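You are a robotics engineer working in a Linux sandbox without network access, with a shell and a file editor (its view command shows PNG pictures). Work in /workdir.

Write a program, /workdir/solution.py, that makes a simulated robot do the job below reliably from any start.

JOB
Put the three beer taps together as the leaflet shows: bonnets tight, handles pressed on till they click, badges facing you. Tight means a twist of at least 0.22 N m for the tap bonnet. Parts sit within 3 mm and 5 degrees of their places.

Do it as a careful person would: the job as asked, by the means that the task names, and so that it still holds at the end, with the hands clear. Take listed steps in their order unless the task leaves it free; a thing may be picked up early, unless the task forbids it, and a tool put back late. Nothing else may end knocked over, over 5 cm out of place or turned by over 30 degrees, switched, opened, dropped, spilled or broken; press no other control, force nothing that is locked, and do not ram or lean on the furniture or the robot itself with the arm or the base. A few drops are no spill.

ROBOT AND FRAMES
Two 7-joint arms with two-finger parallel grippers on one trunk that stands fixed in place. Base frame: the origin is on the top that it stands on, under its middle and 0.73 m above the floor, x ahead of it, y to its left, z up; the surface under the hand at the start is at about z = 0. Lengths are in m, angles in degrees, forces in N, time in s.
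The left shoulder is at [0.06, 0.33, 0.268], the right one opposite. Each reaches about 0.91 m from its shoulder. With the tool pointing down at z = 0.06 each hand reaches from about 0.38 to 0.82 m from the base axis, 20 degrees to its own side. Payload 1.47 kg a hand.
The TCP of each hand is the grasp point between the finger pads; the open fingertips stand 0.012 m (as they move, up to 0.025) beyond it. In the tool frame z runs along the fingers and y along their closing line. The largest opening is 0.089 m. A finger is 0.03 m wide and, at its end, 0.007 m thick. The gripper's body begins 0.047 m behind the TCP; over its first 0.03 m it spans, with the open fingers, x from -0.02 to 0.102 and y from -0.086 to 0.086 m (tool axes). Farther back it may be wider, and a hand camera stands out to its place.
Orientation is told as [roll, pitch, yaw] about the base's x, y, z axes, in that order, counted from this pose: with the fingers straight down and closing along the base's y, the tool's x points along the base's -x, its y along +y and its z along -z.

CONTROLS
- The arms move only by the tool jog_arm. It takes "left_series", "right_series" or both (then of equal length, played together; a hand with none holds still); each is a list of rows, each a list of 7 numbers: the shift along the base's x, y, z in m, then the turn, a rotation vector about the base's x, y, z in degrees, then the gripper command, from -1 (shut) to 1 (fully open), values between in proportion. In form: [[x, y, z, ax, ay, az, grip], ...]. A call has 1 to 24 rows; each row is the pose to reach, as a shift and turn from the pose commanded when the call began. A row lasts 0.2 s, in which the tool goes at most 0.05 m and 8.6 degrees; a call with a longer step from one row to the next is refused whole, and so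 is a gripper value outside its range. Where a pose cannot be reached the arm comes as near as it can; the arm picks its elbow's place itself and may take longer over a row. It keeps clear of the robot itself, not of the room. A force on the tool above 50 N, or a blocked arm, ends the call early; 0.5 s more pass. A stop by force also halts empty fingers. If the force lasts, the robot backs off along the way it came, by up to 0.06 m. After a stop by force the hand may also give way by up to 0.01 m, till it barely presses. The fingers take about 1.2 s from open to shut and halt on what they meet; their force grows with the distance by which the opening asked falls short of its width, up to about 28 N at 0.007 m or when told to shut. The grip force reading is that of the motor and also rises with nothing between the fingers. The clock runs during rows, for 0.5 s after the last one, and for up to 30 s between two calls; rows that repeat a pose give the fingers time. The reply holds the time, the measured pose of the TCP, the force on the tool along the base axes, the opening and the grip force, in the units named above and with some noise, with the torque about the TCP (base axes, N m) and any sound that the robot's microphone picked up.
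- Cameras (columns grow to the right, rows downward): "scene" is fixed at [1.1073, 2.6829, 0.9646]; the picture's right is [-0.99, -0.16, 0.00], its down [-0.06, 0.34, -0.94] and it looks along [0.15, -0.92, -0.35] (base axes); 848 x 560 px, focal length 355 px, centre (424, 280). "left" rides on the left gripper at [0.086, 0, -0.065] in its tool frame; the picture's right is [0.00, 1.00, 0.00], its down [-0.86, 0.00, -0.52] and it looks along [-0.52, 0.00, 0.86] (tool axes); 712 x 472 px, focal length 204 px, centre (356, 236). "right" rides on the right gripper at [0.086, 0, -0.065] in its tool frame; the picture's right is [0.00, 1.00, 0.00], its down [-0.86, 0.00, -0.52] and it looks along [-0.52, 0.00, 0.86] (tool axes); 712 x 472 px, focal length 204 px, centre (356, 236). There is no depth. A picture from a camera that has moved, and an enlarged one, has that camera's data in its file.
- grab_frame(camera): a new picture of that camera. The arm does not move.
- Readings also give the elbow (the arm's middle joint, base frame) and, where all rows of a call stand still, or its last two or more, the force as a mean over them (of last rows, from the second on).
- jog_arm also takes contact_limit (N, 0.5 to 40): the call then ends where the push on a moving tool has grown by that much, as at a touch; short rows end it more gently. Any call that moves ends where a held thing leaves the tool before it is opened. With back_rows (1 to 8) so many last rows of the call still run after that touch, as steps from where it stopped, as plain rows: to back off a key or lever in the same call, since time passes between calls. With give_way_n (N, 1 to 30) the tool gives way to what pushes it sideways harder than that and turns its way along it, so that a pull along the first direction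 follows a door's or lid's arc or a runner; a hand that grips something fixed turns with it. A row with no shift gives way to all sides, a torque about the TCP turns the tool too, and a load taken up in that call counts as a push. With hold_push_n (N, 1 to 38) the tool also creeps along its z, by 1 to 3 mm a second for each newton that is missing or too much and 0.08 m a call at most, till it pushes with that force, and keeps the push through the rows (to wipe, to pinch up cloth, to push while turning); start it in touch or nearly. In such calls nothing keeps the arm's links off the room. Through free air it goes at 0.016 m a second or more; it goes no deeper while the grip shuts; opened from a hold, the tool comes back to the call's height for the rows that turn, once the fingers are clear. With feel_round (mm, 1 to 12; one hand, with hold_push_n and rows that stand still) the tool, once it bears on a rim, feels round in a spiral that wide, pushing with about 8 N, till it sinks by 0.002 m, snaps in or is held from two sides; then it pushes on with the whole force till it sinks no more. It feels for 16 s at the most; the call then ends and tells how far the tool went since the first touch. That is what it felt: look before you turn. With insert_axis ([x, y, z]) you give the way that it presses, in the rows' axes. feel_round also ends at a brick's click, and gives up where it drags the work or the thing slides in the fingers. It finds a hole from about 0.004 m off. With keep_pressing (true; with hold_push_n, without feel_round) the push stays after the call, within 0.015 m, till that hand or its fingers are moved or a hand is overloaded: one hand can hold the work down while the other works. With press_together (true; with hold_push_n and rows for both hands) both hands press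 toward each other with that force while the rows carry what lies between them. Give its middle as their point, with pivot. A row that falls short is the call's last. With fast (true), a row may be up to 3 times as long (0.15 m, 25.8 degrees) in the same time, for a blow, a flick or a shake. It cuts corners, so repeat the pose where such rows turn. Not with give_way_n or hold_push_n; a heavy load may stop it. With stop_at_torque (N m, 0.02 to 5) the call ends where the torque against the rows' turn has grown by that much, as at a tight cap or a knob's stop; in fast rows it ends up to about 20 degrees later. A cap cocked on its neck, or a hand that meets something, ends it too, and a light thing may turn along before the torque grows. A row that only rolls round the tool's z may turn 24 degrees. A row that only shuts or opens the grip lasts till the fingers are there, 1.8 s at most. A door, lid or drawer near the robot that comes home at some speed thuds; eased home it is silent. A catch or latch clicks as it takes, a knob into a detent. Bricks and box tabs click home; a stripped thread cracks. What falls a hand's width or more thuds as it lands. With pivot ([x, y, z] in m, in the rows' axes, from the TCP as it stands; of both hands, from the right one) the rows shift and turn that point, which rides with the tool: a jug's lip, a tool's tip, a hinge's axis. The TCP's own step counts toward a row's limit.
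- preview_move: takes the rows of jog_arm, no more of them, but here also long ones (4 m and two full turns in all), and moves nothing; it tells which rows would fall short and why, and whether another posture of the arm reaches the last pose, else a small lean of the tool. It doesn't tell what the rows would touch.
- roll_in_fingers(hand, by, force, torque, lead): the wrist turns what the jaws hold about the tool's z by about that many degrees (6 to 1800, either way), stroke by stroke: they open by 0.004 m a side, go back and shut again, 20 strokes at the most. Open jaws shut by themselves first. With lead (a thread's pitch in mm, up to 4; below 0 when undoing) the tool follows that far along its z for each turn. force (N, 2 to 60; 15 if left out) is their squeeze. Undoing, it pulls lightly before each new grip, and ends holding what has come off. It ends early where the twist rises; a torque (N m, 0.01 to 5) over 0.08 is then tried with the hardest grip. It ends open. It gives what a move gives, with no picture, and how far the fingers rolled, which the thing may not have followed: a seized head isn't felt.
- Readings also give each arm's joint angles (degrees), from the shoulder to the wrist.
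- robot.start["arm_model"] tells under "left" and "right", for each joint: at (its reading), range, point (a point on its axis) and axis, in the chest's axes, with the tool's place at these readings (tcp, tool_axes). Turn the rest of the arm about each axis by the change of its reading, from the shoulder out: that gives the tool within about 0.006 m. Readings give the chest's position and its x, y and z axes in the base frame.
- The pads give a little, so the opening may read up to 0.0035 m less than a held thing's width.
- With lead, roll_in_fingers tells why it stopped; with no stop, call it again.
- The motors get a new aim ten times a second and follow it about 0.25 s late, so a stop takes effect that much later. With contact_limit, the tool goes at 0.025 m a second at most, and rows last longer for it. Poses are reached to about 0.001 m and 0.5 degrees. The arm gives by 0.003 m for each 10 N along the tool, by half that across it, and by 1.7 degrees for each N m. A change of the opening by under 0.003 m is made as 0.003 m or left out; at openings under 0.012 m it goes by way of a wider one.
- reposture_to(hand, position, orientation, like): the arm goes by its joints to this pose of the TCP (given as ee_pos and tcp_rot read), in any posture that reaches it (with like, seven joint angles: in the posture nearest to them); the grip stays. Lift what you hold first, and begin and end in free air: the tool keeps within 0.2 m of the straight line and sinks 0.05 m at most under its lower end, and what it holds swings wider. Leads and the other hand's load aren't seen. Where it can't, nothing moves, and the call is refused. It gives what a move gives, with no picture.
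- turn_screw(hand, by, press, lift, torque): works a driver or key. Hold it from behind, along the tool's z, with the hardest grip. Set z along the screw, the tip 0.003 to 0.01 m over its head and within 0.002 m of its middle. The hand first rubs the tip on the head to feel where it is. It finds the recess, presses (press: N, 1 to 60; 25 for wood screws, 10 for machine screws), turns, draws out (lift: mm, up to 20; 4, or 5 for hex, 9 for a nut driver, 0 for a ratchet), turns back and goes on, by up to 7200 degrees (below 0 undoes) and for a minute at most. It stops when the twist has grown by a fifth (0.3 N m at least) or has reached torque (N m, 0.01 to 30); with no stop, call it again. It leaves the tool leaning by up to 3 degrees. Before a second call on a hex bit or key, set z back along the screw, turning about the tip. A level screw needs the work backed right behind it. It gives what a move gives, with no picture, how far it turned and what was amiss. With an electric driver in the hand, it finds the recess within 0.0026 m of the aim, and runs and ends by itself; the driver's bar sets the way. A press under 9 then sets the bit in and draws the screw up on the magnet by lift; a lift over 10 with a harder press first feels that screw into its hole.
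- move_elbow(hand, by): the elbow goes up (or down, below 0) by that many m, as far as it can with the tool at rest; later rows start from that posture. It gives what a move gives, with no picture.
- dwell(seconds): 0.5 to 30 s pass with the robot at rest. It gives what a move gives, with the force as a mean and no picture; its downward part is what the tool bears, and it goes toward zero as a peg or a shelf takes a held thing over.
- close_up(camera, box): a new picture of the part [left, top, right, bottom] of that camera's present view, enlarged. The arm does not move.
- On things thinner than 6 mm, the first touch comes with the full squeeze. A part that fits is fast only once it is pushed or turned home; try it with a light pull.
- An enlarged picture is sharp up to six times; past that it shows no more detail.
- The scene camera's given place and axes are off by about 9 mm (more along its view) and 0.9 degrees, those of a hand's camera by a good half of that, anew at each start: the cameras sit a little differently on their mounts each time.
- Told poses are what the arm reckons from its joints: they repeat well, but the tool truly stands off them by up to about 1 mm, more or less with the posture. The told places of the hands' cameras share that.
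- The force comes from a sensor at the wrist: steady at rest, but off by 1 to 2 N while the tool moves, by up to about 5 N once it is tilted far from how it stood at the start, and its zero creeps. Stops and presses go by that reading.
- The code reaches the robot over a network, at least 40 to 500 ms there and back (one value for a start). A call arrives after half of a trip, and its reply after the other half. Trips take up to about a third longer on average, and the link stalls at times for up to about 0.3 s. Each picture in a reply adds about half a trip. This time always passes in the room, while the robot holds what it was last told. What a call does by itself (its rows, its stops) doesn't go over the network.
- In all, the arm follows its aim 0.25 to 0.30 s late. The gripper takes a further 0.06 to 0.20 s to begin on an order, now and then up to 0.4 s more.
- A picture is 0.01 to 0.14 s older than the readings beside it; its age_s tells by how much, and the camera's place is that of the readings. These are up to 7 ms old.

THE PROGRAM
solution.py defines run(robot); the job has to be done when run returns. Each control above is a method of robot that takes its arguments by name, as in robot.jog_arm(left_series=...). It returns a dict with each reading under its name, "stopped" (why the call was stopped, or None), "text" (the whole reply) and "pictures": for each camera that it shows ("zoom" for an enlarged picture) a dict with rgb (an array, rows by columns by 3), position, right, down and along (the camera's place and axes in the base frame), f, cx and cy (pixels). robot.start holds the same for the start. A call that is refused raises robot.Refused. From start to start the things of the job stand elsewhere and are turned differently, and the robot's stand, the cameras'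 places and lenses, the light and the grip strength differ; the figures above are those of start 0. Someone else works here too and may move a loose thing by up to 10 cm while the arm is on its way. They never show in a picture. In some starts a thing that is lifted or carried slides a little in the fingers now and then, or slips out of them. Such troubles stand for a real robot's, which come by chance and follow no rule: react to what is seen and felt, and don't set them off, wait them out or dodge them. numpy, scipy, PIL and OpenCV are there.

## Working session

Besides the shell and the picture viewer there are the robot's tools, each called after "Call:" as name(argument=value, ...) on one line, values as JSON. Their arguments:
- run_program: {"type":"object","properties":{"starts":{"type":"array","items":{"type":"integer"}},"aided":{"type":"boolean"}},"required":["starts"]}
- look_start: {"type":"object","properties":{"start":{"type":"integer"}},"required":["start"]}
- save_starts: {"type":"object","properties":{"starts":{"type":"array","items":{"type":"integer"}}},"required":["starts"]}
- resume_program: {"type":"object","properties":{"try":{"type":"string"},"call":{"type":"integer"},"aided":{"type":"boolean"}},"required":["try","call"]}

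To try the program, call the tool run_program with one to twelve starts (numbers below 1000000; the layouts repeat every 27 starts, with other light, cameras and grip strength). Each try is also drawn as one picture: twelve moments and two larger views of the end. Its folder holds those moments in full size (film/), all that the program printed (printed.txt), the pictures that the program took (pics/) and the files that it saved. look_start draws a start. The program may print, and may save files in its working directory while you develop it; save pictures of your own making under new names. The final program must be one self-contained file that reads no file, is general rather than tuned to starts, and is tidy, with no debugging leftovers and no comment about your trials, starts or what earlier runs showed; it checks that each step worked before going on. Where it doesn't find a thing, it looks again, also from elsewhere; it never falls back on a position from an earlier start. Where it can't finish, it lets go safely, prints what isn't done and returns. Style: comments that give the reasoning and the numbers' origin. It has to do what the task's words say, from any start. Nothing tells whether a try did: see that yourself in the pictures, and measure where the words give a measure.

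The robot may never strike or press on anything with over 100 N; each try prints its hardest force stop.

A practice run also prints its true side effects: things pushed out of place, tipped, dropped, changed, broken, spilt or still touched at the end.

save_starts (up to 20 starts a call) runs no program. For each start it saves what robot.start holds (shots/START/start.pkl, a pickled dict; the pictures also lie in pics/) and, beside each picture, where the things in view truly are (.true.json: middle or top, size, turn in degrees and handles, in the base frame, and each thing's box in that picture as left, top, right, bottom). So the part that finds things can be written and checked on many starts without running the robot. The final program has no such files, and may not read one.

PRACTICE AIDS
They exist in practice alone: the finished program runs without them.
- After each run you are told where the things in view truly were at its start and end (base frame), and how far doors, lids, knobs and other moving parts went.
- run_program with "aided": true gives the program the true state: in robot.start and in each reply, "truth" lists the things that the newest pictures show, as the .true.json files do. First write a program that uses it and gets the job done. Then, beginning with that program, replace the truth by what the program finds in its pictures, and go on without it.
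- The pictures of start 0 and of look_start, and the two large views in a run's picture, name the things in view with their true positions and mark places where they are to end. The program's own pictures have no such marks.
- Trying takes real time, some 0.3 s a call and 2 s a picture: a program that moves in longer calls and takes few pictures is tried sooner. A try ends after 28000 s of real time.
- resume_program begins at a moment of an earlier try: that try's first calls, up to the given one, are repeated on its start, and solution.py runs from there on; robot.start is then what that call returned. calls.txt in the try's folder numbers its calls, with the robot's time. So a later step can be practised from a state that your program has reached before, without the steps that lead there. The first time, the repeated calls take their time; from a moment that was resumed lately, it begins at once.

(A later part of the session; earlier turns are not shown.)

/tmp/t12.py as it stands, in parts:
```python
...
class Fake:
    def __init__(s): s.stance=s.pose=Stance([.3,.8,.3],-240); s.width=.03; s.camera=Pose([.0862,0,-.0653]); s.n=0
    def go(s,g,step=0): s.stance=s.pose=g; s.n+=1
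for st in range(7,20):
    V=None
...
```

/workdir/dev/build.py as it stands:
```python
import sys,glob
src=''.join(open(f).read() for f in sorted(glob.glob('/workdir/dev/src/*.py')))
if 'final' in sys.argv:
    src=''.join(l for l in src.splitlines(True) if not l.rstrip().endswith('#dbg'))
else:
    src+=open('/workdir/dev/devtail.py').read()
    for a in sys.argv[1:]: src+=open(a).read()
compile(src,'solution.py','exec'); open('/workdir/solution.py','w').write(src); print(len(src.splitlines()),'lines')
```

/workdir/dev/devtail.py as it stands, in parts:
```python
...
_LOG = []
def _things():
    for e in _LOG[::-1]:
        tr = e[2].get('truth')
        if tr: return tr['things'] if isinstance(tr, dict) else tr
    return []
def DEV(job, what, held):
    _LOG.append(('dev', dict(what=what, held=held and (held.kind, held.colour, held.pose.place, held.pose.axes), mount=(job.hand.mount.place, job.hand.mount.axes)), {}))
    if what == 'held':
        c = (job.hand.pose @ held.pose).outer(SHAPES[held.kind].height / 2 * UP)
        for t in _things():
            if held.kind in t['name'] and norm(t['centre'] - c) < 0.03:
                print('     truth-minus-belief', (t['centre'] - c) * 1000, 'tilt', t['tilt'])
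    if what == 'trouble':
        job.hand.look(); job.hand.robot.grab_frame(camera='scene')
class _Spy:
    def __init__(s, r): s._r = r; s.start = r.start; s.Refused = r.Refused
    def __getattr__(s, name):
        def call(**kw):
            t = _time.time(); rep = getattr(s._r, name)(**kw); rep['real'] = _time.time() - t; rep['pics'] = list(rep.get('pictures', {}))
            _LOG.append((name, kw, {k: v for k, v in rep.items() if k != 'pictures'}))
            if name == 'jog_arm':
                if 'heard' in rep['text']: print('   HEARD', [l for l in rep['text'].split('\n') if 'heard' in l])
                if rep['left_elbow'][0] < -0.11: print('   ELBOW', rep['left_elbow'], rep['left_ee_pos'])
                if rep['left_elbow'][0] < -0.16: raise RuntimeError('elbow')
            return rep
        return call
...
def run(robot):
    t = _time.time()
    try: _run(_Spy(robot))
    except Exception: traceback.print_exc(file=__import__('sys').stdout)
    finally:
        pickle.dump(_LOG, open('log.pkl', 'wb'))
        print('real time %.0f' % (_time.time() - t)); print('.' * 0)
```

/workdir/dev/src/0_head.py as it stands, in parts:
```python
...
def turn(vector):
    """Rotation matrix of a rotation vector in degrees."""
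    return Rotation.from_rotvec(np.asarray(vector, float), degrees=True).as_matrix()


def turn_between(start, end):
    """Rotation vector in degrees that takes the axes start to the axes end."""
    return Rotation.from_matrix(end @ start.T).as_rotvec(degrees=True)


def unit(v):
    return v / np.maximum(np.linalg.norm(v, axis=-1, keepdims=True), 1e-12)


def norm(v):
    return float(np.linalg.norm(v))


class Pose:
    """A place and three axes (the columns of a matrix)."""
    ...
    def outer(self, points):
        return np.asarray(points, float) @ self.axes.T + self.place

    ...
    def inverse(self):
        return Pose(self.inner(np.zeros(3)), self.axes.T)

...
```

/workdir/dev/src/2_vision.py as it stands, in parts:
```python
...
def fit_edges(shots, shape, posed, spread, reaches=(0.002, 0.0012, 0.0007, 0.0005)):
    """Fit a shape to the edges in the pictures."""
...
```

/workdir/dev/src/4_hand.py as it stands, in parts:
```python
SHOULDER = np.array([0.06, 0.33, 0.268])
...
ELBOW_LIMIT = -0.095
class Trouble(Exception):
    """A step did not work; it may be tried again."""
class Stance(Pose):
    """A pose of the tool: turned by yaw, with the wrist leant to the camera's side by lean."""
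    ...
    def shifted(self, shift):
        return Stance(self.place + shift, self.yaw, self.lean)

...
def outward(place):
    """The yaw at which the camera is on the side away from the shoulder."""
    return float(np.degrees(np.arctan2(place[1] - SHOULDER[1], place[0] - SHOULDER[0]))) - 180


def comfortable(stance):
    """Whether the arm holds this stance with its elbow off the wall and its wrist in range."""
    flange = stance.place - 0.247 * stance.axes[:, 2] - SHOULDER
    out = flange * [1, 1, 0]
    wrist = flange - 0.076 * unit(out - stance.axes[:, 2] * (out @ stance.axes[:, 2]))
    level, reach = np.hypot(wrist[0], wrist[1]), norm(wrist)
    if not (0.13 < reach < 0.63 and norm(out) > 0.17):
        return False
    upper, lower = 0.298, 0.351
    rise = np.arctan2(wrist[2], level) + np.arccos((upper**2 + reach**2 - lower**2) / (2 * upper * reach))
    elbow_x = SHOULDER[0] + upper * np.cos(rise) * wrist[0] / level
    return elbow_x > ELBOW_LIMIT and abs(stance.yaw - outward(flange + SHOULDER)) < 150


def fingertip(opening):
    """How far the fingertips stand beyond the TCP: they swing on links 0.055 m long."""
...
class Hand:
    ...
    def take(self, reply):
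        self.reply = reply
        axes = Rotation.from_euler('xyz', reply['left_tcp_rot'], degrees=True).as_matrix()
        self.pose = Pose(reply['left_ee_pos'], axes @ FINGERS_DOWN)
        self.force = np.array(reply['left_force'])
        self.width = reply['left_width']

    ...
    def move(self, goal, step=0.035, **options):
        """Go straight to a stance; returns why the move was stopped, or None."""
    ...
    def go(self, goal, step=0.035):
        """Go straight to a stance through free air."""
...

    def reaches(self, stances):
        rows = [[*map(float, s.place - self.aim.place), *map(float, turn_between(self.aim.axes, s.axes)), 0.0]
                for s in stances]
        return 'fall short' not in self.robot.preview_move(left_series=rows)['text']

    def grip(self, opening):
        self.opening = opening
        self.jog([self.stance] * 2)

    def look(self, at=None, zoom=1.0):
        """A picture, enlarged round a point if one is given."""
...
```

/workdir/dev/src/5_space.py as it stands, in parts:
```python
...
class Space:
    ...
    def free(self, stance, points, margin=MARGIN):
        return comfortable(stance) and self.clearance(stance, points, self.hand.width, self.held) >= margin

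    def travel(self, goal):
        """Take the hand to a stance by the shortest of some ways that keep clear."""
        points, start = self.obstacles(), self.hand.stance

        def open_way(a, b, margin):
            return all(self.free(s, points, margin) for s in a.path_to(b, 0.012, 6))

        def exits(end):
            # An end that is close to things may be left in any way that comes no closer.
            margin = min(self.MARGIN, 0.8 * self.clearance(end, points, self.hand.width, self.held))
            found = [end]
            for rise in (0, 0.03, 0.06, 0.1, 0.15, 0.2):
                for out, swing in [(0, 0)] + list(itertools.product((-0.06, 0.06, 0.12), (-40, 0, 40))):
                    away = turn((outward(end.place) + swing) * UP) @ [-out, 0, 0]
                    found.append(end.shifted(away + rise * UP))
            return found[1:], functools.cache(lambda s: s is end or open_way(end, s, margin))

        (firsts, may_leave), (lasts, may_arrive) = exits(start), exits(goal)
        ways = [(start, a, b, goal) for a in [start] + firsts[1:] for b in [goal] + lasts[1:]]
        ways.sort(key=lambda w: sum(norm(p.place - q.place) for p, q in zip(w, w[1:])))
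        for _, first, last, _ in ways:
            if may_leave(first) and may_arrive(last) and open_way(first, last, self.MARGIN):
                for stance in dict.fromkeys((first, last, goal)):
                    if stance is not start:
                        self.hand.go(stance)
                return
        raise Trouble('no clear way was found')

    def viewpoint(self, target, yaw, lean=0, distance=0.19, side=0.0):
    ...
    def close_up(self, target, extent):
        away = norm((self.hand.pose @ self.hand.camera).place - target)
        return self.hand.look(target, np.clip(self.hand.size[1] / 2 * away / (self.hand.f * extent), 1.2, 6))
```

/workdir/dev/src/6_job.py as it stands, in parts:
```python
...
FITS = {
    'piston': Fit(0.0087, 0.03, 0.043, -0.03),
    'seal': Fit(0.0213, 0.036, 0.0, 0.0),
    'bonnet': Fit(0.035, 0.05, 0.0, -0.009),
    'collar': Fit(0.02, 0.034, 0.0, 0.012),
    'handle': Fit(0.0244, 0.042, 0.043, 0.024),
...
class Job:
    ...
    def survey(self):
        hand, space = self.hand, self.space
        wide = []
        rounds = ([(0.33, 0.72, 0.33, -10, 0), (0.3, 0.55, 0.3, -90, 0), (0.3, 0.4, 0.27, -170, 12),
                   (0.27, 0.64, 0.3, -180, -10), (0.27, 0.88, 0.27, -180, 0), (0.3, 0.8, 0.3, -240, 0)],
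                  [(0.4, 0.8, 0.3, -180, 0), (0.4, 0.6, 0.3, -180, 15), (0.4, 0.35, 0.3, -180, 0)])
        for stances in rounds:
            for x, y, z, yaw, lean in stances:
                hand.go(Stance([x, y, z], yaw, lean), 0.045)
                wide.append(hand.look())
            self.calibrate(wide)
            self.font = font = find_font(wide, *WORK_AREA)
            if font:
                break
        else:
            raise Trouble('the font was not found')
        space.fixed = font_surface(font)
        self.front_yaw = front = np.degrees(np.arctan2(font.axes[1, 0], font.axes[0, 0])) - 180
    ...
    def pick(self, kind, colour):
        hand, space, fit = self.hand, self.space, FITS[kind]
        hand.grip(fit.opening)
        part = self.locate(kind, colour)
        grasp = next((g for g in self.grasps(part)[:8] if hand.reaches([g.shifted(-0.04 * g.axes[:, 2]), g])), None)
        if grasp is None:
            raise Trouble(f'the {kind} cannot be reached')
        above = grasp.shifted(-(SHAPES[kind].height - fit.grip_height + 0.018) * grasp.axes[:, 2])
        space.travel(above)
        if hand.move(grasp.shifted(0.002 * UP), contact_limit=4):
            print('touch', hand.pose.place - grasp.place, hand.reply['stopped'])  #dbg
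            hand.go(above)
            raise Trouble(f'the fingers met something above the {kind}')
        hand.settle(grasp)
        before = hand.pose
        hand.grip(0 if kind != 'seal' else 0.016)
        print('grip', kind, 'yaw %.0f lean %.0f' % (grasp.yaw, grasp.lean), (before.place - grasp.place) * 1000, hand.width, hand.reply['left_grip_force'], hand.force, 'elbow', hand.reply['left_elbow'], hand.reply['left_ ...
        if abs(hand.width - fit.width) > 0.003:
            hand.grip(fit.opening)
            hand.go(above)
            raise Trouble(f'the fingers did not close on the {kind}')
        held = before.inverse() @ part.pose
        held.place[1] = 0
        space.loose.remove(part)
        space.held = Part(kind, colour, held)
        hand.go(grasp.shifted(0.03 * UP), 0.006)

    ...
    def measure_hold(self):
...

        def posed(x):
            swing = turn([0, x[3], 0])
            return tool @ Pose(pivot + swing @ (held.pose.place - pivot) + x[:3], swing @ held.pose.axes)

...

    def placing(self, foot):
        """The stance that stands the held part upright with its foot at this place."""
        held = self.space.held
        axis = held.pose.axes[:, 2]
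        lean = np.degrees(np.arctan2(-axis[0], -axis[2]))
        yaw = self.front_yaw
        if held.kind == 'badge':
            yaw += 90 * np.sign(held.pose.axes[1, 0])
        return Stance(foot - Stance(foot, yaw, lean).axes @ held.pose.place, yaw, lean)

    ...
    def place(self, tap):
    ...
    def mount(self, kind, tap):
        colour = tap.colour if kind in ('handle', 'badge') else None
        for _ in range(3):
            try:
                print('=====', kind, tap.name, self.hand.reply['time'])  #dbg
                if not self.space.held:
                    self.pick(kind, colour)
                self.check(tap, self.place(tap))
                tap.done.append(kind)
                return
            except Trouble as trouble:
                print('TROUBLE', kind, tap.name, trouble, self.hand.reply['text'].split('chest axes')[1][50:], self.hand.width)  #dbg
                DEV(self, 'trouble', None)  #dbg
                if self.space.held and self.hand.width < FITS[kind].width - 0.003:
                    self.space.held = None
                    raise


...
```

```bash
cd /workdir; python3 - <<'E'
p='dev/src/4_hand.py'; s=open(p).read()
s=s.replace("""    elbow_x = SHOULDER[0] + upper * np.cos(rise) * wrist[0] / level
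    return elbow_x > ELBOW_LIMIT and abs(stance.yaw - outward(flange + SHOULDER)) < 150
""","""    elbow_x = SHOULDER[0] + upper * np.cos(rise) * wrist[0] / level
    housing_x = elbow_x - 0.11 * wrist[1] / level
    return (elbow_x > ELBOW_LIMIT and housing_x > ELBOW_LIMIT - 0.085
            and abs(stance.yaw - outward(flange + SHOULDER)) < 155)
""")
s=s.replace("""    def reaches(self, stances):
""","""    def untwist(self):
        \"\"\"Undo the drift of joints 1 and 3 against each other.\"\"\"
        for _ in range(4):
            joints = np.array(self.reply['left_joint angles'])
            if abs(joints[2]) < 18:
                return
            like = joints + np.clip(joints[2], -22, 22) * np.array([1, 0, -1, 0, 0, 0, 0])
            self.aim = self.pose
            self.take(self.robot.reposture_to(hand='left', position=self.reply['left_ee_pos'],
                                              orientation=self.reply['left_tcp_rot'], like=like.tolist()))

    def reaches(self, stances):
""")
open(p,'w').write(s)
p='dev/src/5_space.py'; s=open(p).read()
s=s.replace("""                    if stance is not start:
                        self.hand.go(stance)
""","""                    if stance is not start:
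                        if self.free(self.hand.stance, points):
                            self.hand.untwist()
                        self.hand.go(stance)
""")
open(p,'w').write(s)
p='dev/src/6_job.py'; s=open(p).read()
old=s[s.index("        rounds = ("):s.index("        for stances in rounds")]
s=s.replace(old,"""        rounds = ([(0.33, 0.72, 0.33, -10, 0), (0.3, 0.55, 0.3, -90, 0), (0.3, 0.4, 0.27, -170, 12),
                   (0.4, 0.35, 0.3, -180, 0), (0.4, 0.6, 0.3, -180, 15), (0.27, 0.64, 0.3, -180, -10),
                   (0.4, 0.8, 0.3, -180, 0), (0.27, 0.88, 0.27, -180, 0), (0.3, 0.8, 0.3, -240, 0)],
                  [(0.3, 0.75, 0.28, -150, 0), (0.3, 0.62, 0.28, -210, 0), (0.33, 0.5, 0.28, -150, 0)])
""")
s=s.replace("""                hand.go(Stance([x, y, z], yaw, lean), 0.045)
""","""                hand.untwist()
                hand.go(Stance([x, y, z], yaw, lean), 0.045)
""")
s=s.replace("""        space.travel(above)
        if hand.move(""","""        space.travel(above)
        shape = SHAPES[kind]
        shot = space.close_up(part.pose.outer(shape.height / 2 * UP), max(0.45 * shape.height, shape.radius) + 0.012)
        pose, support = fit_edges([shot], shape, lambda x: part.pose.shifted([*x, 0]), [0.002, 0.002], (0.003, 0.0015, 0.001, 0.0007))
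        print('last look', kind, (pose.place - part.pose.place) * 1000, '%.2f' % support)  #dbg
        if support < 0.3 or norm(pose.place - part.pose.place) > 0.004:
            raise Trouble(f'the {kind} is no longer where it was')
        if hand.move(""")
old=s[s.index("        def posed(x):\n            swing"):s.index("    def placing")]
s=s.replace(old,"""        sight = unit(pivot - hand.camera.place)

        def posed(x):
            swing = turn([0, x[3], 0])
            return Pose(pivot + swing @ (held.pose.place - pivot) + x[:3] + x[4] * sight, swing @ held.pose.axes)

        tall = held.kind in ('handle', 'badge')
        pose, support = fit_edges([shot], shape, lambda x: tool @ posed(x), [0.001, 0.0005, 0.002, 2, 1e-6], (0.003, 0.0015, 0.001, 0.0007))
        seen = tool.inverse() @ pose
        print('held', held.kind, 'shift', (seen.place - held.pose.place) * 1000, turn_between(held.pose.axes, seen.axes), '%.2f' % support, hand.width)  #dbg
        DEV(self, 'hold', held, shot)  #dbg
        if not tall and support > 0.6:
            held.pose = seen
        DEV(self, 'held', held)  #dbg

""")
s=s.replace("""                if self.space.held and self.hand.width < FITS[kind].width - 0.003:
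                    self.space.held = None
                    raise
""","""                if 'blocked' in str(trouble):
                    raise
                self.hand.grip(self.hand.opening)
                if self.space.held and self.hand.width < FITS[kind].width - 0.003:
                    self.space.held = None
                    print('DROPPED at', self.hand.pose.place)
                    self.hand.go(self.hand.stance.shifted(0.08 * UP))
                    DEV(self, 'trouble', kind)  #dbg
                    raise
""")
s=s.replace("DEV(self, 'trouble', None)","DEV(self, 'trouble', kind)")
open(p,'w').write(s)
p='dev/devtail.py'; s=open(p).read()
old=s[s.index("def DEV("):s.index("class _Spy")]
s=s.replace(old,'''def DEV(job, what, held, shot=None):
    if what == 'trouble':
        job.hand.look()
        for t in _things():
            if held in t['name']: print('     truth', t['name'], t['centre'], 'tilt', t['tilt'], 'yaw', t.get('yaw'))
        return
    c = (job.hand.pose @ held.pose).outer(SHAPES[held.kind].height / 2 * UP)
    near = [t for t in _things() if held.kind in t['name'] and norm(t['centre'] - c) < 0.03]
    if what == 'held':
        for t in near: print('     truth-minus-belief', (t['centre'] - c) * 1000, 'tilt', t['tilt'])
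    else:
        _LOG.append(('dev', dict(what=what, kind=held.kind, held=(held.pose.place.copy(), held.pose.axes), tool=(job.hand.pose.place, job.hand.pose.axes), width=job.hand.width,
                                 mount=(job.hand.mount.place, job.hand.mount.axes), eye=shot.told.place, truth=near), {}))
''')
s=s.replace("if rep['left_elbow'][0] < -0.11: print('   ELBOW', rep['left_elbow'], rep['left_ee_pos'])","if rep['left_elbow'][0] < -0.125 or abs(rep['left_joint angles'][2]) > 62 or rep['left_joint angles'][0] > 20: print('   ELBOW', rep['left_elbow'], rep['left_ee_pos'], rep['left_joint angles'])")
s=s.replace("""        print('real time %.0f' % (_time.time() - t)); print('.' * 0)""","""        print('real time %.0f' % (_time.time() - t)); print(' ' * 1500)""")
open(p,'w').write(s)
E
sed -i 's/def go(s,g,step=0): s.stance=s.pose=g; s.n+=1/def go(s,g,step=0): s.stance=s.pose=g; s.n+=1\n    def untwist(s): pass/; s/for st in range(7,20)/for st in (3,5,7,16)/' /tmp/t12.py; python3 /tmp/t12.py | cut -c1-400; python3 dev/build.py
```

```text
3 ['pis -220/10/10 c28 n9', 'pis -209/20/20 c24 n8', 'pis -189/30/30 c41 n8', 'sea -207/0/5 c14 n8', 'sea -195/5/10 c14 n7', 'sea -180/10/15 c14 n9', 'bon -199/0/0 c15 n7', 'bon -188/0/0 c15 n8', 'col -125/0/0 c14 n7', 'col -143/0/0 c13 n7', 'col -146/0/0 c14 n7', 'han -121/0/0 c15 n8', 'han -123/0/0 c55 n7', 'bad -100/0/0 c46 n7', 'bad -100/0/0 c47 n9', 'bad -100/0/0 c56 n9'] 10.6
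5 ['pis -160/5/10 c21 n8', 'pis -170/20/20 c17 n8', 'pis -188/30/30 c41 n8', 'sea -174/0/5 c12 n8', 'sea -185/5/10 c12 n8', 'sea -200/10/15 c14 n8', 'bon -153/0/0 c15 n8', 'bon -149/0/5 c15 n8', 'bon -207/0/5 c15 n8', 'col -128/0/0 c14 n8', 'col -146/0/0 c14 n7', 'han -124/0/0 c13 n8', 'han -126/0/0 c55 n8', 'bad -90/0/0 c29 n9', 'bad -90/0/0 c24 n10', 'bad -90/0/0 c23 n10'] 8.9
7 ['pis -168/15/15 c15 n7', 'pis -187/20/20 c14 n8', 'pis -208/20/20 c52 n8', 'sea -176/0/5 c14 n8', 'sea -190/0/10 c14 n8', 'sea -205/0/10 c14 n8', 'bon -135/0/0 c14 n8', 'bon -234/0/0 c15 n7', 'bon -192/0/0 c15 n7', 'col -166/0/0 c13 n7', 'col -153/0/0 c14 n7', 'han -129/-5/-5 c13 n8', 'han -131/0/0 c55 n7', 'bad -88/0/0 c33 n9', 'bad -88/0/0 c33 n9', 'bad -88/0/0 c36 n9'] 9.6
16 ['pis -224/10/15 c26 n9', 'pis -210/20/20 c21 n8', 'pis -187/30/30 c41 n8', 'sea -210/0/5 c14 n7', 'sea -198/5/10 c14 n9', 'sea -182/10/15 c14 n9', 'bon -203/0/0 c14 n7', 'bon -207/0/0 c15 n8', 'bon -178/0/5 c15 n9', 'col -127/0/0 c14 n8', 'col -145/0/0 c14 n8', 'han -122/0/0 c13 n8', 'han -125/0/0 c55 n7', 'bad -96/0/0 c47 n7', 'bad -96/0/0 c48 n9', 'bad -96/0/0 c63 n9'] 9.8
1210 lines
```

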